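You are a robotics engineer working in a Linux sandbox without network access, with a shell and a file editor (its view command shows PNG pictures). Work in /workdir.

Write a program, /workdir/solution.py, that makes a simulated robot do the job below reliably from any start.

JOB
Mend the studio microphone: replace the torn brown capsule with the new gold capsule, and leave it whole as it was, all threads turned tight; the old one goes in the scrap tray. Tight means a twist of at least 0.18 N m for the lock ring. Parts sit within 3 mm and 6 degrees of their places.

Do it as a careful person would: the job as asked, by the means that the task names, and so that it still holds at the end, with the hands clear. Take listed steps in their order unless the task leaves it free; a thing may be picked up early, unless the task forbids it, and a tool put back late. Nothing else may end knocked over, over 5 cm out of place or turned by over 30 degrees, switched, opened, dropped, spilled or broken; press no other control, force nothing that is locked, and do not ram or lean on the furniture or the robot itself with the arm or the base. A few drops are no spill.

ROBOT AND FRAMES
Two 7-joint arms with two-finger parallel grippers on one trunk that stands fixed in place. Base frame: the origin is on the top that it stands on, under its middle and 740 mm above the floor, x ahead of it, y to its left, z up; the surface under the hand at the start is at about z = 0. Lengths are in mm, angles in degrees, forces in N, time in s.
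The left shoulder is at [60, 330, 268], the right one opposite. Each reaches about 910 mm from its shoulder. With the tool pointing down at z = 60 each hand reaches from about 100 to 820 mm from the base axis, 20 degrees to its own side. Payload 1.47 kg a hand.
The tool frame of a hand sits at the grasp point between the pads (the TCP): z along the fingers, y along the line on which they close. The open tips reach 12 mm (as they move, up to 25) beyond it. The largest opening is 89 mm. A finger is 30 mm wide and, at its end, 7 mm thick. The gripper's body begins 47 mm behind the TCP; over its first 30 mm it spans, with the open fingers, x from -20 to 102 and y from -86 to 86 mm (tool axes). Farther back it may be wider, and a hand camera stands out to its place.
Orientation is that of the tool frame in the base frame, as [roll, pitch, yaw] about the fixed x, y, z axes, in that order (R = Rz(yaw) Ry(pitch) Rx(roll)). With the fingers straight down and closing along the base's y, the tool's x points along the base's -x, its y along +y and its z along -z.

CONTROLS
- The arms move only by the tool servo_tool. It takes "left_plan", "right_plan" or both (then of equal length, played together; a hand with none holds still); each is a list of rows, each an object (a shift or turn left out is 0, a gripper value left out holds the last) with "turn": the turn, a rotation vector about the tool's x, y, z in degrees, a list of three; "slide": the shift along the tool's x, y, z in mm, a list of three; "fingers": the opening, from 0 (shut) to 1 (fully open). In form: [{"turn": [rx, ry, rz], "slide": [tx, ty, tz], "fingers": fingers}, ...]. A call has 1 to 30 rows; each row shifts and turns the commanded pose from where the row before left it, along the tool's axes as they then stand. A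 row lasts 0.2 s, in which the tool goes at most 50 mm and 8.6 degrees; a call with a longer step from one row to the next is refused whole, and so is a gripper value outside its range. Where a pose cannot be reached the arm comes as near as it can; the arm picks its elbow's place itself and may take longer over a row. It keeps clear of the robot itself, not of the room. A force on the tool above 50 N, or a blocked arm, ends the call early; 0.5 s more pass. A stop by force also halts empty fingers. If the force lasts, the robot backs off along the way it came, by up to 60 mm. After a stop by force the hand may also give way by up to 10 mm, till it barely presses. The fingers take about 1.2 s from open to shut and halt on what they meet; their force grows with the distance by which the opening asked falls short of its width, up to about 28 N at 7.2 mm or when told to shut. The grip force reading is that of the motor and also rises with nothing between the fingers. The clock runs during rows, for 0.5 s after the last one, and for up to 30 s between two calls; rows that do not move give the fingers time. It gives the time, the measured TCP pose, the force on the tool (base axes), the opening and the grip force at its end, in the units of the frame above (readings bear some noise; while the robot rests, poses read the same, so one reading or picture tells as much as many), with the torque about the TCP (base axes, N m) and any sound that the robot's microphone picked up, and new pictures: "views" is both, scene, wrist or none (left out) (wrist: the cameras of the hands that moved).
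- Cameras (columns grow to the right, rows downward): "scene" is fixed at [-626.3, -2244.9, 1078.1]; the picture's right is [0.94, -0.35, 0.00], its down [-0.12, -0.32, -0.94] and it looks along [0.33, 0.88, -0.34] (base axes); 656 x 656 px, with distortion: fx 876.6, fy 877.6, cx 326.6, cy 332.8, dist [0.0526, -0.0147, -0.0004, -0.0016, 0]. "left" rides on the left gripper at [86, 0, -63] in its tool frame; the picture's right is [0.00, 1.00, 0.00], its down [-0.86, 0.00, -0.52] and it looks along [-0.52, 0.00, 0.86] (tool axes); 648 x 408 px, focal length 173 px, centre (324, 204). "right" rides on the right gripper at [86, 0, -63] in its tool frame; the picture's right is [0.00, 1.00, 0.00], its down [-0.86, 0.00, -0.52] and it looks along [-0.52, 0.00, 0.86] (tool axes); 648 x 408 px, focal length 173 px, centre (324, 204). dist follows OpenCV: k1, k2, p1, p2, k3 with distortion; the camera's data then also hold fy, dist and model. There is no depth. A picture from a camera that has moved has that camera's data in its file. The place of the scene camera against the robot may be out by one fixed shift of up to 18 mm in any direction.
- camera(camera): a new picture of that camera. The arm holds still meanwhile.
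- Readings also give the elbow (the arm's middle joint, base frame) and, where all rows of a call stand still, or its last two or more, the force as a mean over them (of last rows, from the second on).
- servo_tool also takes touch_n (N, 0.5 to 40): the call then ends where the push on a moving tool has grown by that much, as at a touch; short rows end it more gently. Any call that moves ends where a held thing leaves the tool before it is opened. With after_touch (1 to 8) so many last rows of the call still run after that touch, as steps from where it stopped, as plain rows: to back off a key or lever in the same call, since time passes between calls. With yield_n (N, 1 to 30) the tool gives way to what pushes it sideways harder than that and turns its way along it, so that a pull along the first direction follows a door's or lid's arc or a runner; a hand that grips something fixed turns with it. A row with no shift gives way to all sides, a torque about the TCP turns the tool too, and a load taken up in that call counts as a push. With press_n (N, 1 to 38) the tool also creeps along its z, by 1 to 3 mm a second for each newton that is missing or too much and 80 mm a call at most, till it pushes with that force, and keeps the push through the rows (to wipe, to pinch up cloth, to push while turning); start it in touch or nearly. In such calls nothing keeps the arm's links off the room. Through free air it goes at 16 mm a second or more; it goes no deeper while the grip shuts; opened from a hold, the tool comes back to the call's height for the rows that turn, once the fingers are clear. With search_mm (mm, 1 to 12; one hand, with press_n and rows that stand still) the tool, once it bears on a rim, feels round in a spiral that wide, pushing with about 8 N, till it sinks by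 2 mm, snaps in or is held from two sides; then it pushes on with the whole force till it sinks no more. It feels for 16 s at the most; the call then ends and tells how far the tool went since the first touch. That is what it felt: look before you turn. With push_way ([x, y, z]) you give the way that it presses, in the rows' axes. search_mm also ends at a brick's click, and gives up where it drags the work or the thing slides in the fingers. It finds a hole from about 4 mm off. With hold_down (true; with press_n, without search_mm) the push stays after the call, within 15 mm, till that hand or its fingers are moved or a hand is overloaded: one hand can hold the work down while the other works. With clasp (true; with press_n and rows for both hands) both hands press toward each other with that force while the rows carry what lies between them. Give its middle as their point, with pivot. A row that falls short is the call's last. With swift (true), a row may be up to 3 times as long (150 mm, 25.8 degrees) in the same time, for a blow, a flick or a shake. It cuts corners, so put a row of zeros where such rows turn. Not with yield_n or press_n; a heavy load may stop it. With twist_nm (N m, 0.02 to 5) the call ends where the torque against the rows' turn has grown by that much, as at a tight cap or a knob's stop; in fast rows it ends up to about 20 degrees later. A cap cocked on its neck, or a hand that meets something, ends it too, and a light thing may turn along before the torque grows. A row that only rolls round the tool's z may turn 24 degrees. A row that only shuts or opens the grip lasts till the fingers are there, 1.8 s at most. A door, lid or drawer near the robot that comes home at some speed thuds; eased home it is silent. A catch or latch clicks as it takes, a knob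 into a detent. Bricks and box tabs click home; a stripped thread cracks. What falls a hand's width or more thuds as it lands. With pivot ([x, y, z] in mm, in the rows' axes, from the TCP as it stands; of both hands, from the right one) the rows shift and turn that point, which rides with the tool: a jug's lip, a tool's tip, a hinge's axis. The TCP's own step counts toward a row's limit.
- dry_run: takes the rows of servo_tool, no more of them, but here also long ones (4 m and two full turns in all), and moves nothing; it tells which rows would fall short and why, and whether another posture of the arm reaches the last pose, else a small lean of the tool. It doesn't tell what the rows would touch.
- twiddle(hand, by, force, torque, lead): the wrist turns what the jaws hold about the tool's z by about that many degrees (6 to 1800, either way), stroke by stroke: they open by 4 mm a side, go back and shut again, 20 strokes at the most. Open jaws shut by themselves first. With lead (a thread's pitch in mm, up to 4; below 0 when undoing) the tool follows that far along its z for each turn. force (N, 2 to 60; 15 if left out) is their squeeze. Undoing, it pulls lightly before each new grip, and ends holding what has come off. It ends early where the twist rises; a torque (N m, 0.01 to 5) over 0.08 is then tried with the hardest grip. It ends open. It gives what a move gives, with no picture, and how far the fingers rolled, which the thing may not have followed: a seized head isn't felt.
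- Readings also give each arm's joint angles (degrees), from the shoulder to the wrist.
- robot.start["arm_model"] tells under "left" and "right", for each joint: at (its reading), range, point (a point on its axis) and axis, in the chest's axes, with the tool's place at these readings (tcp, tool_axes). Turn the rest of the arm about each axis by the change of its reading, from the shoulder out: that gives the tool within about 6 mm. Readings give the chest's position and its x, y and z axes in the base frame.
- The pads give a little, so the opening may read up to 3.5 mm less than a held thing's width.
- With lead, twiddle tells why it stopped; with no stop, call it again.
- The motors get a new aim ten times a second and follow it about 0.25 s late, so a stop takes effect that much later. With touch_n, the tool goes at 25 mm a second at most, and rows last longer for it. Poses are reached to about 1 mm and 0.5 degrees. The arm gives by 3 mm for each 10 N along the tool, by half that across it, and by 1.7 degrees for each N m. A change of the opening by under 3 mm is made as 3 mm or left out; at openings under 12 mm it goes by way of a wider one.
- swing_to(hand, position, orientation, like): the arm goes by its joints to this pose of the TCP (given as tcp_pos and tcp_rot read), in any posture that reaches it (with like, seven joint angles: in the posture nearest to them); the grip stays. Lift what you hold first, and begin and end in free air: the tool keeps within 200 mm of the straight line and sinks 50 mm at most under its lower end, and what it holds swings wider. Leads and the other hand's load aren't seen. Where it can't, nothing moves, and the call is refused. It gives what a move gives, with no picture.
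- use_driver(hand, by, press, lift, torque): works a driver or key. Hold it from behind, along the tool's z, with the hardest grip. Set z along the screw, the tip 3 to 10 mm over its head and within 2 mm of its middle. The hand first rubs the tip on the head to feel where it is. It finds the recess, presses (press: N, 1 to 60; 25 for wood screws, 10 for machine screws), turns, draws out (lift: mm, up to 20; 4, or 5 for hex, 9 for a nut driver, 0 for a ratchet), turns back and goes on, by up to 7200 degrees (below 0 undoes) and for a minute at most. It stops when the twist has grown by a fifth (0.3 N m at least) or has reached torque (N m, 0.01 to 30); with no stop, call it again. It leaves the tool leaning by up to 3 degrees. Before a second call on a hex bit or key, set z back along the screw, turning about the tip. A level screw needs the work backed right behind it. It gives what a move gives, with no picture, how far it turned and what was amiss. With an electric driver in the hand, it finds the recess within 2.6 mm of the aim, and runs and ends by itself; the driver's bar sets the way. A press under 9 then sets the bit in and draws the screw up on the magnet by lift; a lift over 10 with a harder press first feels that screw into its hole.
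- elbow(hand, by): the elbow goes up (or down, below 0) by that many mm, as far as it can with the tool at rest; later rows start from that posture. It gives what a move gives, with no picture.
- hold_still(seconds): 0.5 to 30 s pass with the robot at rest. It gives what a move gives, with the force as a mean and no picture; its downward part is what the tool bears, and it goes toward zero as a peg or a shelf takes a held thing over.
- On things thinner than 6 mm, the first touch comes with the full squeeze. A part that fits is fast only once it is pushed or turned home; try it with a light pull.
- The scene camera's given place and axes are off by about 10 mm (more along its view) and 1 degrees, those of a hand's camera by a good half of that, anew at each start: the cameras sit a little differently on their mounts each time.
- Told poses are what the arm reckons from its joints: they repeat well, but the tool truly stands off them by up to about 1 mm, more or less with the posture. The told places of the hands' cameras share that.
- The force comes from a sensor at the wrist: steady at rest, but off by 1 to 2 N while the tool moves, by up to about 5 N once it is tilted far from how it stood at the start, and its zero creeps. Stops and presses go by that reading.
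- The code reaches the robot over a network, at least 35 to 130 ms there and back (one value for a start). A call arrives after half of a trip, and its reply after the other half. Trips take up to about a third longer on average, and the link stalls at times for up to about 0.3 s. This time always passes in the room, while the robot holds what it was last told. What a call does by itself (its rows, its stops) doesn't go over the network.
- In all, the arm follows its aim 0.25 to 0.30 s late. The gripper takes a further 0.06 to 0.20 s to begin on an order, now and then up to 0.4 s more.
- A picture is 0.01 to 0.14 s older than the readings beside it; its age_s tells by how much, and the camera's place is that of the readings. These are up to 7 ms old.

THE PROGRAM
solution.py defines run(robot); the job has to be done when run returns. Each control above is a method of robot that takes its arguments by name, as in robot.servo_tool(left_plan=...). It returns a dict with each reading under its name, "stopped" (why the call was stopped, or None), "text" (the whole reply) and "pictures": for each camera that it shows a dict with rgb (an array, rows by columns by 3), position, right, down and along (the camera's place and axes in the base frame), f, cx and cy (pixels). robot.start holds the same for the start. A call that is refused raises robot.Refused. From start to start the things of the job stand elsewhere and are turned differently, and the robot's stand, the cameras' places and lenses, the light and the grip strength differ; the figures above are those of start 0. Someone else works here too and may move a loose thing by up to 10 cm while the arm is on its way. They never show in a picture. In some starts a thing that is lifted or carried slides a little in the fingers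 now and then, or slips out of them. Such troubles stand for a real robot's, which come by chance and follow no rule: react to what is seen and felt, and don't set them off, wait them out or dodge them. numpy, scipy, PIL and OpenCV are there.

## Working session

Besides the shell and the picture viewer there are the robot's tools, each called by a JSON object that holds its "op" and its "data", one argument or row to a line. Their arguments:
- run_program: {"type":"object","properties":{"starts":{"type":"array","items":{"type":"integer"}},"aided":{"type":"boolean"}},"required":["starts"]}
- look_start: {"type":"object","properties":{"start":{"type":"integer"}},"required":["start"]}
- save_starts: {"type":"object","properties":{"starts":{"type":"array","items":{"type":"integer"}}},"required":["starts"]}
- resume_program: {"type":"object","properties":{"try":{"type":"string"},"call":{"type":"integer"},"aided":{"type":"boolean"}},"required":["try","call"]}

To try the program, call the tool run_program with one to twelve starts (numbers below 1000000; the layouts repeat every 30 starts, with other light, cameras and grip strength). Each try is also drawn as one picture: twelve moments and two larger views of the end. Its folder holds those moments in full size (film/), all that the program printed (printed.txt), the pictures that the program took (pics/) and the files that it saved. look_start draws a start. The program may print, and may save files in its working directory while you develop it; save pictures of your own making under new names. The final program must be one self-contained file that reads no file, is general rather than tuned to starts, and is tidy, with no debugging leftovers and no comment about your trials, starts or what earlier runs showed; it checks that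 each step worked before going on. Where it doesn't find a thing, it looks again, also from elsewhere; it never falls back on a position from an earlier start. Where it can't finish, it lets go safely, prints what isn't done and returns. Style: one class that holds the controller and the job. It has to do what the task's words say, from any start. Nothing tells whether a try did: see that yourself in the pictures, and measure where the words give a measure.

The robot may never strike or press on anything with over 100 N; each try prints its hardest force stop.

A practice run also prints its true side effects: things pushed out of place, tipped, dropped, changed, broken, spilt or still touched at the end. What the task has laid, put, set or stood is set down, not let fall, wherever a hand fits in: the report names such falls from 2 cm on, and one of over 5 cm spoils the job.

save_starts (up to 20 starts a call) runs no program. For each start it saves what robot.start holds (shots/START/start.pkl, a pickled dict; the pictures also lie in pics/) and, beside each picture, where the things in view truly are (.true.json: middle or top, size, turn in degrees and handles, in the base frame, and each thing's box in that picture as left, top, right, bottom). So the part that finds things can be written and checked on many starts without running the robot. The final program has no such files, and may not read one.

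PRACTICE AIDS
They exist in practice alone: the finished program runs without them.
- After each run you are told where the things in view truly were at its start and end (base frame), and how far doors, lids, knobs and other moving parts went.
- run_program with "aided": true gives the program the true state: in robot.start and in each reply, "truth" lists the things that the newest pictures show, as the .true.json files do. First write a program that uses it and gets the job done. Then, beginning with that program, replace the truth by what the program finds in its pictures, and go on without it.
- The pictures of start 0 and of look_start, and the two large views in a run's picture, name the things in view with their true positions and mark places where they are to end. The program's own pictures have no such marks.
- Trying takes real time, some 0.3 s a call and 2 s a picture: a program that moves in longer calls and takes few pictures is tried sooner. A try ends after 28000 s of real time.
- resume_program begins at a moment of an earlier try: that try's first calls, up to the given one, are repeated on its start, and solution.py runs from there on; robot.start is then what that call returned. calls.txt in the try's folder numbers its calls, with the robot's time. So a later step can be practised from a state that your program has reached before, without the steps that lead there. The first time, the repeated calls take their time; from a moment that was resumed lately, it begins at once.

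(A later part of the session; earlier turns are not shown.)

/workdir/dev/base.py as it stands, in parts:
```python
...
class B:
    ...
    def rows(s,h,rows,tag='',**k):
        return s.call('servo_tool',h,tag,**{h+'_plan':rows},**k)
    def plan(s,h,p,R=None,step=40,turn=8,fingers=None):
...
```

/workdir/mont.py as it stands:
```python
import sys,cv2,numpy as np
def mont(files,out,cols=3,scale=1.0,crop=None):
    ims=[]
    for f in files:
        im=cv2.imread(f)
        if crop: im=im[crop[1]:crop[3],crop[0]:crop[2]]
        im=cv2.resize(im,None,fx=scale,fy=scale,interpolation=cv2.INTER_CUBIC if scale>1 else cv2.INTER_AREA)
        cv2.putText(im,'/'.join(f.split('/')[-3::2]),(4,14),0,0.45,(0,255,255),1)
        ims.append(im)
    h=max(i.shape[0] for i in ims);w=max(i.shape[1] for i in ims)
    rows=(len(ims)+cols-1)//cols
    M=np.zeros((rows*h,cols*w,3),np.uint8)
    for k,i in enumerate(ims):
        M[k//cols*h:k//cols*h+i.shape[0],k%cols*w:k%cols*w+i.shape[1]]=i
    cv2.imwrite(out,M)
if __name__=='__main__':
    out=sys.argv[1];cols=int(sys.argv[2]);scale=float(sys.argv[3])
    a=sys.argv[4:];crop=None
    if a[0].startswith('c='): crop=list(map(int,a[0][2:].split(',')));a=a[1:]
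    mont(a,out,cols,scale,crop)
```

```bash
cd /workdir; sed -e 's/servo_tool //' runs/004_start8/printed.txt | cut -c1-250 | head -75; ls runs/004_start8/pics | grep png | tr '\n' ' '; python3 mont.py v/a.png 3 1 $(ls runs/004_start8/pics/*scene.png | sed -n '2,7p')
```

```text
swing_to  t=3.2 right p=[281.3, 16.1, 213.8] r=[-179.9, 54.9, -109.8] F=[-1.4, 0.0, -0.3] M=[0.02, -0.13, -0.16] w=88.8 g=0.0 J=[48.7, -16.5, -16.2, 167.4, -57.6, -31.8, -154.0] stop=None
     T head basket [305.0, 80.0, 185.0] [49.0, 49.0, 66.0] -90.0 0 [152.0, 218.0]
     T windscreen [305.0, 81.0, 199.0] [58.0, 58.0, 73.0] -120.0 0 [162.0, 235.0]
     T new gold capsule [325.0, 210.0, 44.0] [28.0, 8.0, 43.0] -90.0 0 [22.0, 65.0]
     T lock ring [305.0, 80.0, 151.0] [58.0, 58.0, 16.0] -90.0 0 [143.0, 159.0]
     T studio microphone [305.0, 80.0, 90.0] [120.0, 120.0, 156.0] -90.0 0 [12.0, 168.0]
go[281.74  16.1   94.  ] t=4.7 right p=[282.2, 15.6, 94.0] r=[-179.9, 55.0, -110.0] F=[-1.6, 0.2, -0.1] M=[-0.02, -0.13, -0.19] w=88.8 g=0.1 J=[66.2, 23.0, -25.1, 167.1, -30.2, -66.7, -174.9] stop=None
trim t=5.7 right p=[281.4, 16.2, 93.9] r=[-180.0, 55.0, -110.1] F=[-1.6, 0.2, -0.1] M=[-0.03, -0.13, -0.18] w=88.8 g=0.1 J=[66.4, 23.0, -24.9, 167.1, -29.8, -66.6, -174.9] stop=None
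trim t=6.7 right p=[282.3, 16.9, 93.8] r=[180.0, 54.9, -110.1] F=[-1.7, 0.0, -0.1] M=[0.0, -0.15, -0.19] w=88.8 g=0.1 J=[66.3, 23.1, -24.9, 166.9, -30.0, -66.5, -174.8] stop=None
trim t=7.7 right p=[281.4, 16.4, 93.9] r=[-180.0, 55.0, -110.1] F=[-1.4, -0.1, 0.0] M=[0.0, -0.12, -0.15] w=88.8 g=0.0 J=[66.3, 23.1, -24.8, 167.1, -29.9, -66.7, -174.9] stop=None
go[302.26  72.48  84.  ] t=10.8 right p=[302.1, 72.0, 84.3] r=[-180.0, 55.0, -109.6] F=[-1.1, -0.1, -0.3] M=[0.02, -0.1, -0.12] w=88.8 g=0.1 J=[67.5, 27.6, -21.3, 156.5, -27.0, -61.2, -170.8] stop=None
trim t=11.8 right p=[302.1, 72.7, 84.3] r=[180.0, 55.0, -110.1] F=[-1.2, 0.1, -0.3] M=[0.01, -0.11, -0.13] w=88.8 g=0.1 J=[70.0, 28.0, -23.3, 156.4, -26.5, -61.5, -169.6] stop=None
trim t=12.8 right p=[302.2, 72.7, 84.4] r=[180.0, 55.0, -110.1] F=[-1.5, 0.2, -0.1] M=[-0.01, -0.13, -0.17] w=88.8 g=0.1 J=[70.0, 28.0, -23.3, 156.4, -26.5, -61.5, -169.6] stop=None
trim t=13.8 right p=[302.8, 71.8, 83.2] r=[180.0, 55.0, -110.1] F=[-1.6, 0.0, -0.2] M=[0.02, -0.15, -0.17] w=88.8 g=0.1 J=[69.8, 28.3, -23.3, 156.3, -26.6, -61.8, -169.6] stop=None
grip0 t=16.3 right p=[302.3, 72.3, 83.1] r=[179.9, 55.0, -110.1] F=[-2.3, 0.0, -0.2] M=[0.14, 0.3, 0.28] w=51.2 g=27.3 J=[69.8, 28.3, -23.3, 156.3, -26.6, -61.7, -169.6] stop=None
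hold_still  t=17.4 right p=[302.3, 72.4, 83.0] r=[179.9, 55.0, -110.1] F=[-0.2, 0.1, -0.4] M=[0.11, 0.28, 0.43] w=51.2 g=28.0 J=[69.8, 28.3, -23.2, 156.3, -26.6, -61.8, -169.6] stop=None
go[305.  80. 290.] t=19.4 left p=[304.6, 80.0, 290.1] r=[-180.0, 0.1, 179.9] F=[-0.1, -0.2, 0.0] M=[0.02, -0.01, 0.0] w=88.8 g=0.0 J=[80.7, -29.2, -28.3, 130.5, -13.9, 76.1, -121.2] stop=None
trim t=20.4 left p=[304.7, 80.3, 290.0] r=[-180.0, 0.1, 179.9] F=[0.0, -0.1, 0.0] M=[0.01, 0.01, 0.0] w=88.8 g=0.1 J=[80.6, -29.3, -28.4, 130.6, -13.9, 76.0, -121.2] stop=None
trim t=21.4 left p=[304.7, 80.3, 290.0] r=[-180.0, 0.1, 179.9] F=[0.3, -0.3, 0.0] M=[0.04, 0.04, 0.0] w=88.8 g=0.1 J=[80.6, -29.3, -28.4, 130.6, -13.9, 76.0, -121.2] stop=None
trim t=22.4 left p=[305.5, 79.4, 290.0] r=[-179.7, -0.4, -179.6] F=[-0.1, -0.1, 0.1] M=[0.0, -0.01, -0.01] w=88.8 g=0.1 J=[80.6, -29.1, -28.7, 130.4, -13.4, 75.9, -121.2] stop=None
go[305.  80. 200.] t=26.7 left p=[305.2, 80.4, 199.6] r=[179.6, 0.1, 179.7] F=[-0.3, 0.1, 0.3] M=[-0.02, -0.04, 0.0] w=88.8 g=0.0 J=[79.5, -25.0, -31.2, 142.5, -15.0, 60.4, -122.0] stop=None
trim t=27.7 left p=[305.2, 80.5, 199.7] r=[-179.6, 0.0, -179.8] F=[0.2, -0.1, 0.3] M=[0.01, 0.02, 0.0] w=88.8 g=0.0 J=[79.3, -25.5, -31.4, 142.9, -14.7, 59.8, -121.9] stop=None
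trim t=28.7 left p=[304.7, 79.9, 200.8] r=[179.7, 0.1, -179.8] F=[0.1, 0.3, 0.1] M=[-0.04, 0.01, -0.01] w=88.8 g=0.1 J=[79.4, -25.1, -31.0, 142.4, -14.9, 60.5, -121.5] stop=None
trim t=29.7 left p=[304.8, 80.0, 199.6] r=[180.0, -0.3, 179.7] F=[-0.1, 0.1, 0.2] M=[-0.03, -0.04, -0.02] w=88.8 g=0.1 J=[80.9, -25.5, -32.8, 142.4, -15.3, 60.5, -121.8] stop=None
grip52 t=31.8 left p=[305.1, 79.5, 200.2] r=[-179.8, -0.3, 179.7] F=[-1.4, 0.6, 3.7] M=[-0.05, -0.03, -0.03] w=55.2 g=10.8 J=[80.9, -25.6, -32.8, 142.5, -15.2, 60.3, -121.9] stop=None
by[0, 0, 4] t=33.2 left p=[304.9, 79.6, 200.6] r=[-179.9, -0.3, 179.7] F=[2.9, -3.2, -7.5] M=[-0.15, -0.02, 0.01] w=55.2 g=10.3 J=[80.9, -25.5, -32.7, 142.4, -15.2, 60.5, -121.8] stop=None
    t=33.2 right p=[302.3, 72.4, 83.0] r=[179.8, 54.9, -110.2] F=[-0.6, 0.8, -0.5] M=[-0.11, -0.56, -0.62] w=51.2 g=27.7 J=[69.8, 28.3, -23.2, 156.3, -26.6, -61.7, -169.5] stop=None
by[0, 0, 4] t=34.6 left p=[304.3, 80.2, 201.5] r=[180.0, -0.3, 179.8] F=[3.1, -5.1, -13.1] M=[-0.12, -0.14, 0.06] w=55.2 g=10.3 J=[80.8, -25.7, -32.5, 142.4, -15.2, 60.8, -121.7] stop=None
    t=34.6 right p=[302.1, 72.7, 83.2] r=[-179.8, 54.8, -109.9] F=[-2.0, 1.8, 0.1] M=[-0.13, -0.2, -0.22] w=51.2 g=27.2 J=[70.0, 28.1, -23.3, 156.4, -26.4, -61.4, -169.7] stop=None
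by[0, 0, 4] t=36.1 left p=[303.8, 80.4, 203.3] r=[179.9, -0.3, 179.8] F=[2.9, -5.1, -16.0] M=[-0.03, -0.18, 0.07] w=55.2 g=10.1 J=[80.7, -25.8, -32.3, 142.1, -15.2, 61.3, -121.7] stop=None
    t=36.1 right p=[301.8, 72.8, 83.7] r=[-179.6, 54.8, -109.7] F=[-2.8, 2.1, 1.3] M=[-0.16, -0.2, -0.22] w=51.2 g=26.8 J=[70.2, 27.9, -23.3, 156.4, -26.2, -61.2, -169.8] stop=None
by[0, 0, 4] t=37.5 left p=[303.7, 81.1, 205.9] r=[179.8, -0.4, 179.8] F=[3.6, -5.0, -18.1] M=[-0.09, -0.11, 0.05] w=54.9 g=9.3 J=[80.7, -26.0, -32.2, 141.8, -15.1, 62.0, -121.7] stop=None
    t=37.5 right p=[301.7, 73.0, 83.9] r=[-179.4, 54.8, -109.5] F=[-3.3, 3.0, 1.1] M=[-0.17, -0.34, -0.23] w=51.2 g=26.8 J=[70.3, 27.9, -23.3, 156.5, -26.0, -61.2, -170.0] stop=None
by[0, 0, 4] t=38.9 left p=[303.7, 81.5, 209.9] r=[179.7, -0.5, 179.8] F=[2.9, -4.2, -17.4] M=[-0.07, -0.11, 0.04] w=55.2 g=10.0 J=[80.6, -26.3, -32.0, 141.3, -15.1, 62.7, -121.7] stop=None
    t=38.9 right p=[301.7, 73.1, 84.0] r=[-179.3, 54.9, -109.5] F=[-3.2, 3.4, 0.5] M=[-0.11, -0.36, -0.24] w=51.2 g=27.2 J=[70.3, 28.0, -23.3, 156.4, -26.0, -61.4, -170.0] stop=None
by[0, 0, 4] t=40.3 left p=[303.4, 81.5, 214.4] r=[179.7, -0.5, 179.8] F=[2.3, -4.4, -17.5] M=[-0.05, -0.11, 0.03] w=55.2 g=10.4 J=[80.6, -26.5, -31.7, 140.8, -15.0, 63.6, -121.7] stop=None
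    t=40.3 right p=[301.6, 73.1, 84.0] r=[-179.4, 55.1, -109.5] F=[-3.1, 2.8, 0.6] M=[-0.1, -0.31, -0.2] w=51.2 g=26.9 J=[70.3, 28.2, -23.3, 156.4, -26.0, -61.7, -170.0] stop=None
by[0, 0, 4] t=41.7 left p=[303.8, 81.0, 218.7] r=[179.6, -0.6, 179.7] F=[2.3, -4.0, -16.3] M=[-0.06, -0.01, 0.01] w=55.2 g=9.5 J=[80.6, -26.6, -31.5, 140.0, -14.8, 64.5, -121.8] stop=None
    t=41.7 right p=[301.7, 72.9, 83.8] r=[-179.6, 55.2, -109.7] F=[-2.5, 3.3, -0.2] M=[-0.16, -0.34, -0.2] w=51.2 g=27.2 J=[70.1, 28.5, -23.2, 156.4, -26.1, -62.1, -169.9] stop=None
by[0, 0, 4] t=43.1 left p=[303.9, 81.1, 223.2] r=[179.6, -0.6, 179.7] F=[1.8, -2.8, -15.0] M=[-0.08, 0.01, -0.01] w=55.2 g=9.5 J=[80.6, -26.9, -31.3, 139.5, -14.8, 65.3, -121.8] stop=None
    t=43.1 right p=[301.8, 73.0, 83.8] r=[-179.6, 55.3, -109.6] F=[-2.8, 3.6, -0.3] M=[0.11, -0.27, -0.2] w=51.2 g=27.1 J=[70.0, 28.5, -23.2, 156.3, -26.2, -62.2, -170.0] stop=None
     T head basket [304.0, 81.0, 186.0] [49.0, 49.0, 66.0] -90.0 1 [152.0, 219.0]
     T windscreen [304.0, 82.0, 221.0] [58.0, 58.0, 73.0] -120.0 0 [184.0, 258.0]
     T lock ring [304.0, 81.0, 151.0] [58.0, 58.0, 16.0] -90.0 1 [143.0, 160.0]
     T studio microphone [304.0, 80.0, 91.0] [120.0, 120.0, 156.0] -90.0 1 [12.0, 169.0]
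by[0, 0, 60] t=45.5 left p=[304.4, 81.0, 291.9] r=[-179.9, 0.2, 179.7] F=[-0.3, 0.2, 0.2] M=[-0.04, -0.04, 0.0] w=52.1 g=0.1 J=[80.1, -29.5, -27.8, 130.6, -13.8, 76.2, -121.5] stop=stopped in row 6 (left hand): the held thing left the tool; the comma
     T head basket [305.0, 79.0, 185.0] [49.0, 49.0, 66.0] -90.0 0 [152.0, 218.0]
     T windscreen [309.0, 80.0, 237.0] [58.0, 58.0, 73.0] -119.0 9 [195.0, 280.0]
     T lock ring [305.0, 79.0, 151.0] [58.0, 58.0, 16.0] -89.0 0 [143.0, 159.0]
     T studio microphone [305.0, 79.0, 90.0] [120.0, 120.0, 156.0] -90.0 0 [12.0, 168.0]
go[305. 410. 290.] t=48.1 left p=[304.7, 411.4, 289.3] r=[-179.6, 0.1, -180.0] F=[-0.3, -0.2, -0.1] M=[0.03, -0.05, 0.0] w=51.5 g=0.1 J=[54.3, -70.8, -40.1, 139.7, -38.2, 102.3, -150.8] stop=None
go[305. 410.  60.] t=49.9 left p=[304.9, 409.8, 60.9] r=[179.7, 0.0, 179.9] F=[0.6, -0.2, -0.1] M=[0.02, 0.06, 0.0] w=51.2 g=0.1 J=[49.1, -73.2, -77.9, 164.1, -74.1, 77.3, -146.8] stop=None
trim t=50.9 left p=[305.3, 409.9, 59.1] r=[179.7, 0.1, 180.0] F=[-0.2, 0.1, 0.1] M=[-0.02, -0.02, 0.0] w=51.2 g=0.1 J=[49.2, -73.2, -78.4, 164.2, -74.6, 77.1, -146.7] stop=None
trim t=51.9 left p=[304.7, 411.2, 60.0] r=[-179.6, -0.1, 179.9] F=[-0.2, -0.2, -0.2] M=[0.02, -0.03, -0.01] w=51.5 g=0.1 J=[48.7, -73.5, -78.4, 163.9, -73.9, 77.2, -147.6] stop=None
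trim t=52.9 left p=[305.3, 409.4, 60.1] r=[179.7, 0.0, 179.9] F=[-0.1, -0.1, 0.3] M=[0.0, -0.02, -0.01] w=51.5 g=0.1 J=[49.2, -73.1, -78.1, 164.2, -74.2, 77.1, -146.7] stop=None
by[0, 0, -35] t=55.9 left p=[305.0, 409.8, 25.6] r=[179.7, 0.0, -180.0] F=[-0.2, -0.2, 0.1] M=[0.02, -0.04, 0.01] w=51.2 g=0.1 J=[51.5, -71.8, -87.3, 164.4, -82.7, 73.3, -144.8] stop=None
     T head basket [307.0, 82.0, 185.0] [49.0, 49.0, 66.0] -85.0 0 [152.0, 218.0]
     T windscreen [307.0, 82.0, 199.0] [58.0, 58.0, 73.0] -110.0 0 [162.0, 235.0]
     T lock ring [307.0, 82.0, 151.0] [58.0, 58.0, 16.0] -85.0 0 [143.0, 159.0]
     T studio microphone [307.0, 82.0, 90.0] [120.0, 120.0, 156.0] -85.0 0 [12.0, 168.0]
grip75 t=57.4 left p=[305.0, 409.8, 25.6] r=[179.7, 0.0, -180.0] F=[0.0, -0.1, -0.1] M=[0.0, -0.02, 0.01] w=75.3 g=0.1 J=[51.4, -71.8, -87.3, 164.4, -82.7, 73.3, -144.8] stop=None
go[305. 410. 290.] t=59.4 left p=[305.0, 410.0, 290.2] r=[-179.9, 0.2, 180.0] F=[-0.1, -0.2, 0.3] M=[0.02, -0.02, -0.02] w=75.3 g=0.0 J=[54.3, -70.5, -39.7, 139.7, -38.1, 102.2, -150.7] stop=None
go[305.  80. 240.] t=62.6 left p=[306.7, 80.8, 240.3] r=[-179.9, 0.0, 180.0] F=[-0.2, 0.1, -0.4] M=[-0.02, -0.03, -0.01] w=75.6 g=0.0 J=[82.2, -28.4, -32.1, 137.5, -15.8, 67.8, -120.6] stop=None
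trim t=63.6 left p=[304.9, 78.9, 240.6] r=[179.7, -0.2, -180.0] F=[-0.1, -0.1, 0.0] M=[0.01, -0.01, 0.0] w=75.6 g=0.0 J=[82.5, -28.0, -32.0, 137.1, -15.5, 68.2, -120.4] stop=None
trim t=65.4 left p=[304.2, 80.5, 239.8] r=[-179.9, 0.0, 180.0] F=[-0.1, 0.3, 0.1] M=[-0.06, -0.03, -0.01] w=75.3 g=0.0 J=[82.2, -28.7, -31.8, 137.8, -15.8, 67.7, -120.2] stop=None
trim t=66.4 left p=[305.0, 79.5, 239.7] r=[-179.9, 0.0, -179.9] F=[-0.1, 0.0, 0.0] M=[-0.02, -0.03, -0.01] w=75.3 g=0.1 J=[82.2, -28.5, -31.9, 137.7, -15.7, 67.6, -120.3] stop=None
     T head basket [307.0, 82.0, 185.0] [49.0, 49.0, 66.0] -84.0 0 [152.0, 218.0]
     T windscreen [307.0, 81.0, 199.0] [58.0, 58.0, 73.0] -111.0 0 [162.0, 235.0]
     T lock ring [307.0, 82.0, 151.0] [58.0, 58.0, 16.0] -84.0 0 [143.0, 159.0]
     T studio microphone [307.0, 82.0, 90.0] [120.0, 120.0, 156.0] -84.0 0 [12.0, 168.0]
grip70 t=67.8 left p=[305.0, 79.5, 239.6] r=[-179.9, 0.0, -179.9] F=[-0.2, 0.0, 0.0] M=[0.0, -0.03, -0.01] w=70.3 g=0.1 J=[82.2, -28.4, -31.9, 137.7, -15.7, 67.6, -120.3] stop=None
go[305.  80. 180.] t=70.8 left p=[305.8, 79.5, 188.5] r=[-179.9, 0.0, 180.0] F=[0.2, 0.3, 0.7] M=[-0.02, 0.02, 0.0] w=70.3 g=0.1 J=[81.8, -24.8, -34.1, 143.8, -16.0, 58.1, -121.1] stop=stopped in row 12 (left hand): the force on the tool changed by a
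by[0, 0, -15] t=71.9 left p=[305.7, 79.6, 188.4] r=[-179.9, 0.0, 180.0] F=[-0.1, 0.1, 0.8] M=[0.01, 0.01, -0.01] w=70.3 g=0.1 J=[81.7, -24.8, -34.0, 143.8, -16.0, 58.1, -121.2] stop=stopped in row 3 (left hand): the force on the tool changed by as mu
     T head basket [308.0, 82.0, 185.0] [49.0, 49.0, 66.0] -84.0 0 [152.0, 218.0]
     T windscreen [307.0, 81.0, 198.0] [58.0, 58.0, 73.0] -111.0 0 [162.0, 235.0]
000_left.png 000_right.png 000_scene.png 002_scene.png 012_scene.png 013_right.png 016_scene.png 021_left.png 039_scene.png 041_scene.png 050_left.png 058_left.png 059_scene.png 064_left.png 065_scene.png 
```

View /workdir/v/a.png

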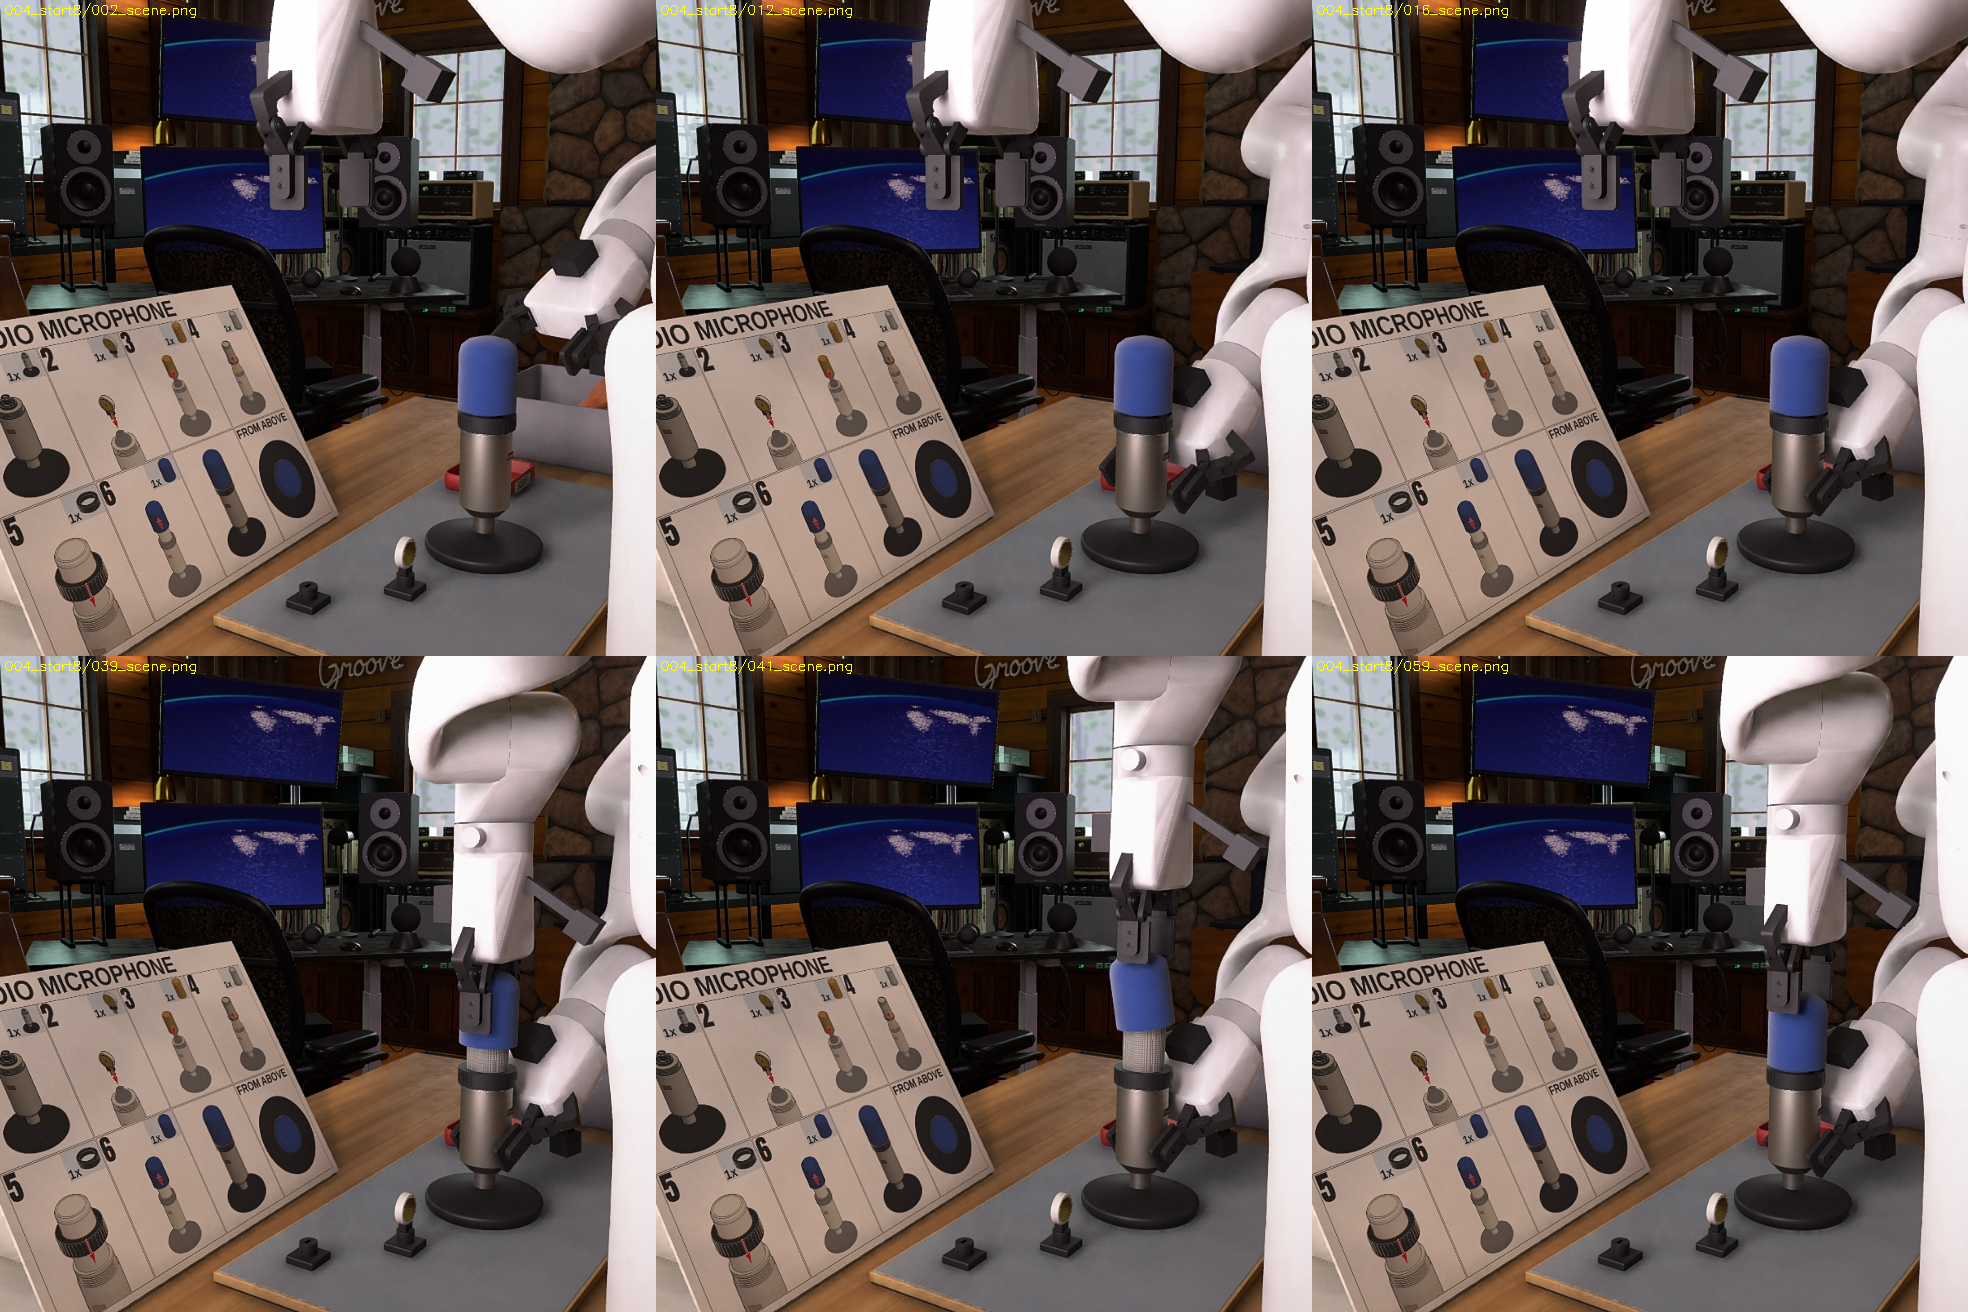

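```bash
cd /workdir; cat > dev/base.py <<'E'
import numpy as np, cv2, pickle, json, time
from scipy.spatial.transform import Rotation as Ro
np.set_printoptions(precision=1,suppress=True,linewidth=200)
DOWN=np.diag([-1.,1.,-1.])
def Rz(a): return Ro.from_euler('z',a,degrees=True).as_matrix()
def Ry(a): return Ro.from_euler('y',a,degrees=True).as_matrix()
def Rx(a): return Ro.from_euler('x',a,degrees=True).as_matrix()
class B:
    def __init__(s,robot,h='right'):
        s.r=robot; s.last=robot.start; s.shots=[]; s.seen={}; s.h=h
        s.cmd={k:s.pose(k) for k in ('left','right')}
    def pose(s,h=None):
        h=h or s.h
        return np.array(s.last[h+'_tcp_pos'],float),Ro.from_euler('xyz',s.last[h+'_tcp_rot'],degrees=True).as_matrix()
    def log(s,tag,h):
        l=s.last; p,R=s.pose(h); E=R@DOWN
        e=Ro.from_matrix(E).as_euler('xyz',degrees=True)
        print(f"{tag} t={l['clock']} {h[0]} p={p} e={p-s.cmd[h][0]} r={e} F={l[h+'_ft_force']} M={l[h+'_moment']} w={l[h+'_gripper_width']} g={l[h+'_grasp_force']} q7={l[h+'_joint angles'][6]}"+(f" STOP {str(l['stopped'])[:90]}" if l['stopped'] else ''))
        extra=[x for x in l['text'].split('\n') if not any(x.startswith(k) for k in ('clock','left_','right_','chest','left joints','right joints','stopped in'))]
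        if extra: print('    |',' | '.join(extra))
    def call(s,name,tag='',h=None,sync=True,**k):
        h=h or s.h
        s.last=getattr(s.r,name)(**k)
        if sync: s.cmd[h]=s.pose(h)
        s.log(name+' '+tag,h); return s.last
    def rows(s,rows,tag='',h=None,**k):
        h=h or s.h
        s.last=s.r.servo_tool(**{h+'_plan':rows},**k)
        p,R=s.cmd[h]
        for r in rows:
            p=p+R@np.array(r.get('slide',[0,0,0])); R=R@Ro.from_rotvec(r.get('turn',[0,0,0]),degrees=True).as_matrix()
        s.cmd[h]=(p,R)
        if s.last['stopped'] or 'press_n' in k or 'yield_n' in k: s.cmd[h]=s.pose(h)
        s.log(tag,h); return s.last
    def go(s,p,R=None,step=40,turn=8,still=1,h=None,**k):
        h=h or s.h
        p0,R0=s.cmd[h]; R=R0 if R is None else R; p=np.array(p,float)
        rv=Ro.from_matrix(R0.T@R).as_rotvec(degrees=True)
        n=max(1,int(np.ceil(max(np.linalg.norm(p-p0)/step,np.linalg.norm(rv)/turn))))
        rows=[];Rc=R0
        for i in range(n):
            rows.append({'turn':list(map(float,rv/n)),'slide':list(map(float,Rc.T@(p-p0)/n))});Rc=Rc@Ro.from_rotvec(rv/n,degrees=True).as_matrix()
        rows+=[{}]*still
        for i in range(0,len(rows),30):
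            r=s.rows(rows[i:i+30],'go',h,**k)
            if r['stopped']: break
        return r
    def by(s,d,step=5,h=None,**k):
        return s.go(s.cmd[h or s.h][0]+d,None,step,h=h,**k)
    def grip(s,w,h=None):
        return s.rows([{'fingers':float(np.clip(w/89.,0,1))}],f'grip{w}',h)
    def snap(s,cam=None):
        cam=cam or s.h
        r=s.r.camera(camera=cam)
        s.shots.append({'cam':cam,'pic':r['pictures'][cam],'last':{k:v for k,v in s.last.items() if k!='pictures'},'truth':r.get('truth')})
        for x in r.get('truth',[]):
            if x.get('name') not in('microphone leaflet','microphone board','mic scrap'):
                d=(x.get('centre'),x.get('size'),x.get('yaw'),x.get('tilt'),x.get('foot_top_z'))
                if s.seen.get(x['name'])!=d and 'shirt' not in x['name']: print('     T',x['name'],*d)
                s.seen[x['name']]=d
        return r
    def T(s,n): return np.array(s.seen[n][0][:2]+[0.])
    def save(s): pickle.dump(s.shots,open('shots.pkl','wb'))
Z=lambda z:np.array([0,0,float(z)])
E
cat > dev/e3.py <<'E'
def run(robot):
    b=B(robot); M=np.array([305,80,0.])
    try:
        b.go([300,420,400],DOWN,h='left')
        b.go(M+Z(300),DOWN)
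        b.go(M+Z(205),DOWN,step=20)
        b.grip(56.5)
        for i in range(4):
            b.by(Z(6),still=2)
        b.snap('scene')
        b.by(Z(60),step=10); b.snap('scene')
        S=M+[-90,-210,0]
        b.go(S+Z(290))
        b.go(S+Z(65))
        b.go(S+Z(54),step=2); b.snap()
        b.grip(75)
        b.go(S+Z(290))
        b.go(M+Z(260)); b.snap()
        b.grip(70)
        b.go(M+Z(180),step=10,touch_n=4)
        b.by(Z(-15),step=1.5,touch_n=3,still=0)
        b.snap(); b.snap('scene')
    finally: b.save()
E
cat dev/base.py dev/e3.py > solution.py
```

```text
(no output)
```

{"op": "run_program", "data": {
  "starts": [8],
  "aided": true
}}

```text
start 8: the program ran to its end; ended at 34 s after 24 calls; force stops 0; side effects: mic basket is still touched; picture: runs/005_start8/film.png
truly, at the start (base frame, mm): head basket middle [305.0, 80.0, 185.0], turned -90.0 degrees; windscreen middle [305.0, 80.0, 199.0], turned -90.0 degrees; new gold capsule middle [325.0, 210.0, 44.0], turned -90.0 degrees; lock ring middle [305.0, 80.0, 151.0], turned -90.0 degrees; mic scrap top [380.0, -110.0, 16.0], turned -90.0 degrees; microphone leaflet middle [577.0, 280.0, 133.0], turned -87.0 degrees; studio microphone middle [305.0, 80.0, 90.0], turned -90.0 degrees; scrap tray middle [380.0, -110.0, 23.0], turned -90.0 degrees; microphone board middle [305.0, 80.0, 16.0], turned -90.0 degrees
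truly, at the end (base frame, mm): head basket middle [305.0, 80.0, 185.0], turned -90.0 degrees; windscreen middle [215.0, -130.0, 49.0], turned -89.0 degrees; new gold capsule middle [325.0, 210.0, 44.0], turned -90.0 degrees; lock ring middle [305.0, 80.0, 151.0], turned -90.0 degrees; mic scrap top [380.0, -110.0, 16.0], turned -90.0 degrees; studio microphone middle [305.0, 80.0, 90.0], turned -90.0 degrees; microphone board middle [305.0, 80.0, 16.0], turned -90.0 degrees; scrap tray middle [380.0, -110.0, 23.0], turned -90.0 degrees; microphone leaflet middle [577.0, 280.0, 133.0], turned -87.0 degrees
16.9] e=[-0.3 -0.3 -0.1] r=[-0.   0.  -0.1] F=[-0.2, 0.7, -0.4] M=[-0.02, -0.02, 0.0] w=56.8 g=1.5 q7=-120.8
go t=11.7 r p=[304.8  79.6 223.2] e=[-0.3  0.   0.2] r=[ 0.1  0.  -0.1] F=[-0.2, 0.2, -0.1] M=[0.0, -0.03, 0.0] w=56.3 g=0.9 q7=-120.8
go t=13.1 r p=[304.9  79.5 229.1] e=[-0.2 -0.1  0.1] r=[-0.   0.  -0.1] F=[-0.1, 0.7, 0.0] M=[-0.01, -0.03, -0.01] w=56.8 g=0.8 q7=-120.8
     T head basket [305.0, 80.0, 185.0] [49.0, 49.0, 66.0] -90.0 0 [152.0, 218.0]
     T windscreen [305.0, 80.0, 220.0] [58.0, 58.0, 73.0] -90.0 1 [183.0, 257.0]
     T new gold capsule [325.0, 210.0, 44.0] [28.0, 8.0, 43.0] -90.0 0 [22.0, 65.0]
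     T lock ring [305.0, 80.0, 151.0] [58.0, 58.0, 16.0] -90.0 0 [143.0, 159.0]
     T studio microphone [305.0, 80.0, 90.0] [120.0, 120.0, 156.0] -90.0 0 [12.0, 168.0]
     T scrap tray [380.0, -110.0, 23.0] [100.0, 85.0, 22.0] -90.0 0 [12.0, 34.0]
go t=15.2 r p=[305.   79.5 288.7] e=[-0.1 -0.1 -0.3] r=[-0.   0.  -0.1] F=[-0.1, 0.0, -0.3] M=[0.0, -0.01, -0.01] w=56.3 g=1.2 q7=-120.8
     T windscreen [305.0, 79.0, 276.0] [58.0, 58.0, 73.0] -90.0 1 [239.0, 313.0]
go t=17.3 r p=[ 214.4 -131.2  289.8] e=[-0.6 -1.2 -0.2] r=[ 0.1  0.  -0.1] F=[-0.1, 0.1, -0.1] M=[-0.01, -0.01, 0.0] w=56.8 g=1.1 q7=-126.3
go t=19.3 r p=[ 214.7 -131.    65.4] e=[-0.3 -1.   0.4] r=[-0.   0.  -0.1] F=[0.0, -0.1, 0.1] M=[0.01, 0.0, 0.0] w=56.8 g=1.3 q7=-126.0
go t=21.3 r p=[ 215.2 -130.2   54.8] e=[ 0.2 -0.2  0.8] r=[-0.  0.  0.] F=[-0.1, 0.5, 0.6] M=[-0.01, -0.03, 0.0] w=56.8 g=0.8 q7=-126.1
     T windscreen [215.0, -130.0, 49.0] [58.0, 58.0, 73.0] -89.0 0 [12.0, 85.0]
grip75 t=22.6 r p=[ 215.  -130.4   54.5] e=[-0.  -0.4  0.5] r=[-0.   0.  -0.1] F=[-0.1, 0.1, 0.0] M=[0.0, -0.02, 0.0] w=74.8 g=0.1 q7=-126.1
go t=24.6 r p=[ 214.5 -130.8  289.7] e=[-0.5 -0.8 -0.3] r=[ 0.1  0.  -0.1] F=[-0.2, 0.1, 0.0] M=[-0.02, -0.03, 0.0] w=74.8 g=0.1 q7=-126.2
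go t=26.6 r p=[304.8  79.9 260. ] e=[-0.2 -0.1 -0. ] r=[-0.  0.  0.] F=[-0.3, 0.0, 0.2] M=[0.01, -0.05, 0.0] w=74.8 g=0.0 q7=-120.8
grip70 t=27.7 r p=[304.8  79.6 260. ] e=[-0.2 -0.4 -0. ] r=[-0.   0.  -0.1] F=[-0.3, 0.1, 0.1] M=[-0.01, -0.04, 0.0] w=69.7 g=0.0 q7=-120.8
go t=31.7 r p=[304.   79.4 180.2] e=[-1.  -0.6  0.2] r=[-0.  0.  0.] F=[-0.1, 0.1, 0.2] M=[-0.01, -0.03, 0.0] w=69.7 g=0.0 q7=-120.5
go t=33.9 r p=[304.1  79.7 171.3] e=[0. 0. 0.] r=[ 0.1  0.  -0.1] F=[-0.6, -0.5, 0.7] M=[0.01, -0.06, 0.0] w=69.7 g=0.1 q7=-120.5 STOP stopped in row 8 (right hand): the force on the tool changed by as much as was asked; the
```

```bash
cd /workdir; tail -5 runs/005_start8/calls.txt; cat > dev/e4.py <<'E'
def run(robot):
    b=B(robot); M=np.array([305,80,0.])
    try:
        b.go(M+Z(173.5),Rz(45)@DOWN,step=5)
        b.grip(0); b.snap(); b.snap('scene')
        for i in range(4):
            b.rows([{'turn':[0,0,-1.5]}]*2+[{}]*2,'t')
        b.snap()
        b.grip(66)
        b.go(M+Z(173.5),Rz(-90)@DOWN,step=5)
        b.grip(0); b.snap()
        for i in range(3):
            b.rows([{'turn':[0,0,-15]}]*3+[{}]*2,'t'); b.snap('scene')
    finally: b.save()
E
cat dev/base.py dev/e4.py > solution.py
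```

```text
20 27.7 s servo_tool
21 31.7 s servo_tool
22 33.9 s servo_tool
23 33.9 s camera
24 34.0 s camera
```

```bash
cd /workdir; sed -i 's/Rz(45)@DOWN,step=5/Rz(0)@DOWN,step=5/; s/Rz(-90)@DOWN/Rz(-130)@DOWN/' dev/e4.py; cat dev/base.py dev/e4.py > solution.py
```

```text
(no output)
```

{"op": "resume_program", "data": {
  "try": "runs/005_start8",
  "call": 24,
  "aided": true
}}

```text
start 8: the program ran to its end; ended at 55 s after 19 calls; force stops 0; side effects: mic ring is still touched; picture: runs/006_start8/film.png
truly, at the start (base frame, mm): head basket middle [305.0, 80.0, 185.0], turned -90.0 degrees; windscreen middle [305.0, 80.0, 199.0], turned -90.0 degrees; new gold capsule middle [325.0, 210.0, 44.0], turned -90.0 degrees; lock ring middle [305.0, 80.0, 151.0], turned -90.0 degrees; mic scrap top [380.0, -110.0, 16.0], turned -90.0 degrees; microphone leaflet middle [577.0, 280.0, 133.0], turned -87.0 degrees; studio microphone middle [305.0, 80.0, 90.0], turned -90.0 degrees; scrap tray middle [380.0, -110.0, 23.0], turned -90.0 degrees; microphone board middle [305.0, 80.0, 16.0], turned -90.0 degrees
truly, at the end (base frame, mm): head basket middle [305.0, 80.0, 185.0], turned -90.0 degrees; windscreen middle [215.0, -130.0, 49.0], turned -89.0 degrees; new gold capsule middle [325.0, 210.0, 44.0], turned -90.0 degrees; lock ring middle [305.0, 80.0, 152.0], turned 57.0 degrees; mic scrap top [380.0, -110.0, 16.0], turned -90.0 degrees; studio microphone middle [305.0, 80.0, 90.0], turned -90.0 degrees; microphone board middle [305.0, 80.0, 16.0], turned -90.0 degrees; scrap tray middle [380.0, -110.0, 23.0], turned -90.0 degrees; microphone leaflet middle [577.0, 280.0, 133.0], turned -87.0 degrees
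go t=35.0 r p=[305.5  79.4 173.4] e=[ 0.5 -0.6 -0.1] r=[-0.   0.  -0.1] F=[0.0, -0.1, 0.0] M=[0.02, -0.01, 0.0] w=69.7 g=0.1 q7=-120.7
grip0 t=36.8 r p=[305.5  79.8 173.6] e=[ 0.5 -0.2  0.1] r=[0.1 0.  0. ] F=[-0.1, -0.2, 0.2] M=[0.02, -0.02, 0.0] w=57.7 g=26.9 q7=-120.7
     T head basket [305.0, 80.0, 185.0] [49.0, 49.0, 66.0] -90.0 0 [152.0, 218.0]
     T windscreen [215.0, -130.0, 49.0] [58.0, 58.0, 73.0] -89.0 0 [12.0, 85.0]
     T new gold capsule [325.0, 210.0, 44.0] [28.0, 8.0, 43.0] -90.0 0 [22.0, 65.0]
     T lock ring [305.0, 80.0, 151.0] [58.0, 58.0, 16.0] -90.0 0 [143.0, 159.0]
     T studio microphone [305.0, 80.0, 90.0] [120.0, 120.0, 156.0] -90.0 0 [12.0, 168.0]
     T scrap tray [380.0, -110.0, 23.0] [100.0, 85.0, 22.0] -90.0 0 [12.0, 34.0]
t t=38.3 r p=[305.5  79.8 173.6] e=[ 0.5 -0.2  0.1] r=[0.1 0.  2.8] F=[-0.3, 0.3, 0.1] M=[-0.01, -0.03, -0.13] w=57.7 g=27.2 q7=-123.5
t t=39.7 r p=[305.5  79.8 173.7] e=[ 0.5 -0.2  0.2] r=[0.1 0.  5.8] F=[-0.2, 0.3, 0.0] M=[-0.01, 0.0, -0.02] w=57.7 g=27.2 q7=-126.4
t t=41.1 r p=[305.4  79.9 173.7] e=[ 0.4 -0.1  0.2] r=[0.1 0.  9. ] F=[-0.5, 0.2, 0.0] M=[-0.01, -0.04, -0.02] w=57.7 g=27.3 q7=-129.7
t t=42.6 r p=[305.4  79.9 173.7] e=[ 0.4 -0.1  0.2] r=[ 0.1  0.  12.2] F=[-0.2, 0.2, 0.2] M=[0.0, 0.0, -0.03] w=57.7 g=27.3 q7=-132.8
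     T lock ring [305.0, 80.0, 151.0] [58.0, 58.0, 16.0] -78.0 0 [143.0, 159.0]
grip66 t=43.6 r p=[305.4  79.9 173.7] e=[ 0.4 -0.1  0.2] r=[ 0.1  0.  12.2] F=[0.0, 0.0, 0.0] M=[0.0, 0.0, 0.0] w=65.5 g=0.1 q7=-132.8
go t=48.0 r p=[305.5  79.1 173.1] e=[ 0.5 -0.9 -0.4] r=[   0.    -0.1 -129.9] F=[0.0, 0.0, 0.2] M=[-0.01, -0.01, 0.0] w=65.5 g=0.2 q7=9.1
grip0 t=49.8 r p=[305.   79.7 173.5] e=[ 0.  -0.3  0. ] r=[  -0.1   -0.1 -129.8] F=[0.0, 0.3, 0.1] M=[0.0, 0.0, 0.02] w=56.8 g=27.6 q7=9.0
t t=51.5 r p=[305.1  79.7 173.7] e=[ 0.1 -0.3  0.2] r=[ -0.1  -0.1 -84.8] F=[-0.1, 0.2, 0.2] M=[-0.03, -0.01, 0.02] w=56.8 g=27.3 q7=-35.8
     T lock ring [305.0, 80.0, 151.0] [58.0, 58.0, 16.0] -33.0 0 [143.0, 159.0]
t t=53.1 r p=[305.4  79.7 174.1] e=[ 0.4 -0.3  0.6] r=[ -0.1  -0.1 -40. ] F=[0.4, 0.2, 0.0] M=[-0.03, 0.0, 0.03] w=56.8 g=27.2 q7=-80.3
     T lock ring [305.0, 80.0, 151.0] [58.0, 58.0, 16.0] 12.0 0 [143.0, 159.0]
t t=54.8 r p=[305.4  79.9 174.3] e=[ 0.4 -0.1  0.8] r=[-0.1 -0.1  5.3] F=[-0.5, -0.7, 2.8] M=[-0.03, 0.02, 0.0] w=56.8 g=27.0 q7=-125.3
     T lock ring [305.0, 80.0, 152.0] [58.0, 58.0, 16.0] 57.0 0 [144.0, 160.0]
```

```bash
cd /workdir; tail -2 runs/006_start8/calls.txt; cat > dev/e5.py <<'E'
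def run(robot):
    b=B(robot); M=np.array([305,80,0.])
    try:
        z=174.5
        for k in range(4):
            b.grip(66)
            b.rows([{'turn':[0,0,20]}]*9+[{}],'back')
            b.go(M+Z(z),Rz(-180)@DOWN)
            b.grip(0)
            for i in range(2):
                b.rows([{'turn':[0,0,-15],'slide':[0,0,-3/24]}]*6+[{}]*2,'t'); b.snap('scene')
            z+=1.5
    finally: b.save()
E
cat dev/base.py dev/e5.py > solution.py
```

```text
42 54.8 s servo_tool
43 54.9 s camera
```

{"op": "resume_program", "data": {
  "try": "runs/006_start8",
  "call": 43,
  "aided": true
}}

```text
start 8: the program ran to its end; ended at 99 s after 32 calls; force stops 0; side effects: mic ring is still touched; picture: runs/007_start8/film.png
truly, at the start (base frame, mm): head basket middle [305.0, 80.0, 185.0], turned -90.0 degrees; windscreen middle [305.0, 80.0, 199.0], turned -90.0 degrees; new gold capsule middle [325.0, 210.0, 44.0], turned -90.0 degrees; lock ring middle [305.0, 80.0, 151.0], turned -90.0 degrees; mic scrap top [380.0, -110.0, 16.0], turned -90.0 degrees; microphone leaflet middle [577.0, 280.0, 133.0], turned -87.0 degrees; studio microphone middle [305.0, 80.0, 90.0], turned -90.0 degrees; scrap tray middle [380.0, -110.0, 23.0], turned -90.0 degrees; microphone board middle [305.0, 80.0, 16.0], turned -90.0 degrees
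truly, at the end (base frame, mm): head basket middle [305.0, 80.0, 185.0], turned -90.0 degrees; windscreen middle [215.0, -130.0, 49.0], turned -89.0 degrees; new gold capsule middle [325.0, 210.0, 44.0], turned -90.0 degrees; lock ring middle [305.0, 80.0, 156.0], turned 57.0 degrees; mic scrap top [380.0, -110.0, 16.0], turned -90.0 degrees; studio microphone middle [305.0, 80.0, 90.0], turned -90.0 degrees; microphone board middle [305.0, 80.0, 16.0], turned -90.0 degrees; scrap tray middle [380.0, -110.0, 23.0], turned -90.0 degrees; microphone leaflet middle [577.0, 280.0, 133.0], turned -87.0 degrees
 -0.7] r=[ -0.2   0.  179.9] F=[-0.1, 0.2, 0.4] M=[-0.03, -0.02, 0.0] w=57.7 g=27.0 q7=59.9
t t=74.6 r p=[305.2  80.  175.7] e=[ 0.2  0.  -1.1] r=[ -0.2   0.1 -90.2] F=[-1.0, 2.7, 0.0] M=[-0.02, 0.0, 0.03] w=57.7 g=27.4 q7=-29.7
     T lock ring [305.0, 80.0, 153.0] [58.0, 58.0, 16.0] -33.0 0 [145.0, 161.0]
t t=76.9 r p=[305.   79.8 176.2] e=[ 0.  -0.2 -1.3] r=[-0.2  0.2 -0.3] F=[-1.0, 0.6, 0.4] M=[-0.01, -0.04, 0.0] w=57.7 g=27.5 q7=-119.0
     T lock ring [305.0, 80.0, 154.0] [58.0, 58.0, 16.0] 57.0 0 [146.0, 162.0]
grip66 t=77.9 r p=[305.1  79.8 176.2] e=[ 0.1 -0.2 -1.3] r=[-0.2  0.2 -0.3] F=[0.0, 0.2, 0.0] M=[-0.03, -0.01, 0.0] w=66.9 g=0.0 q7=-119.0
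back t=80.5 r p=[304.9  79.3 176.3] e=[-0.1 -0.7 -1.2] r=[ -0.2  -0.1 179.6] F=[-0.1, 0.2, 0.1] M=[-0.03, -0.01, 0.0] w=66.9 g=0.0 q7=60.4
go t=81.5 r p=[304.9  79.2 176.2] e=[-0.1 -0.8 -1.3] r=[ -0.2  -0.1 179.7] F=[0.0, 0.2, 0.1] M=[-0.03, 0.0, 0.0] w=66.9 g=0.1 q7=60.3
grip0 t=83.3 r p=[304.9  79.7 176.5] e=[-0.1 -0.3 -1. ] r=[ -0.3  -0.1 179.7] F=[-0.1, 0.2, 0.4] M=[-0.03, 0.0, -0.01] w=57.7 g=26.6 q7=60.3
t t=85.5 r p=[305.3  79.5 177.1] e=[ 0.3 -0.5 -1.2] r=[ -0.2  -0.1 -90.4] F=[0.5, -0.1, 0.5] M=[-0.03, -0.02, 0.03] w=57.7 g=27.2 q7=-29.1
     T lock ring [305.0, 80.0, 154.0] [58.0, 58.0, 16.0] 146.0 0 [146.0, 162.0]
t t=87.8 r p=[305.6  79.8 177.6] e=[ 0.6 -0.2 -1.4] r=[-0.2  0.1 -0.3] F=[0.1, 0.3, 0.4] M=[-0.02, 0.0, 0.0] w=57.7 g=26.7 q7=-118.6
     T lock ring [305.0, 80.0, 155.0] [58.0, 58.0, 16.0] -123.0 0 [147.0, 163.0]
grip66 t=89.1 r p=[305.6  79.8 177.6] e=[ 0.6 -0.2 -1.4] r=[-0.2  0.1 -0.3] F=[0.0, 0.2, 0.1] M=[-0.03, 0.0, 0.0] w=66.9 g=0.0 q7=-118.6
back t=91.7 r p=[305.4  79.2 177.5] e=[ 0.4 -0.8 -1.5] r=[ -0.3   0.  179.6] F=[-0.2, 0.1, 0.2] M=[-0.02, -0.03, 0.0] w=66.9 g=0.1 q7=60.6
go t=92.7 r p=[305.5  79.2 177.5] e=[ 0.5 -0.8 -1.5] r=[ -0.3   0.  179.7] F=[-0.1, 0.2, 0.1] M=[-0.02, -0.02, 0.0] w=66.9 g=0.1 q7=60.5
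grip0 t=94.6 r p=[305.5  79.7 177.6] e=[ 0.5 -0.3 -1.4] r=[ -0.2  -0.1 179.7] F=[-0.5, -0.6, 0.3] M=[0.22, 0.01, -0.01] w=57.7 g=27.3 q7=60.5
t t=96.8 r p=[305.4  79.9 178.1] e=[ 0.4 -0.1 -1.7] r=[ -0.3   0.  -90.2] F=[-1.4, 2.4, 0.1] M=[-0.01, -0.03, -0.01] w=57.7 g=26.8 q7=-29.2
     T lock ring [305.0, 80.0, 155.0] [58.0, 58.0, 16.0] -33.0 0 [147.0, 163.0]
t t=99.1 r p=[305.3  79.8 178.7] e=[ 0.3 -0.2 -1.8] r=[-0.2  0.2 -0.2] F=[0.0, 1.0, 0.3] M=[-0.18, -0.05, 0.02] w=57.7 g=27.1 q7=-118.6
     T lock ring [305.0, 80.0, 156.0] [58.0, 58.0, 16.0] 57.0 0 [148.0, 164.0]
```

```bash
cd /workdir; tail -1 runs/007_start8/calls.txt; cat > dev/e5.py <<'E'
def run(robot):
    b=B(robot); M=np.array([305,80,0.])
    try:
        for k in range(5):
            b.grip(66)
            b.rows([{'turn':[0,0,20]}]*9+[{}],'back')
            b.grip(0)
            for i in range(2):
                b.rows([{'turn':[0,0,-15],'slide':[0,0,-2/24]}]*6+[{}]*2,'t')
                r=b.by(Z(3),step=1,still=2); b.snap('scene')
                if r['right_ft_force'][2]>-2.5:
                    b.by(Z(10),step=2,still=2); b.snap('scene'); b.snap()
                    return
                b.by(Z(-3),step=1,still=2)
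    finally: b.save()
E
cat dev/base.py dev/e5.py > solution.py
```

```text
75 99.2 s camera
```

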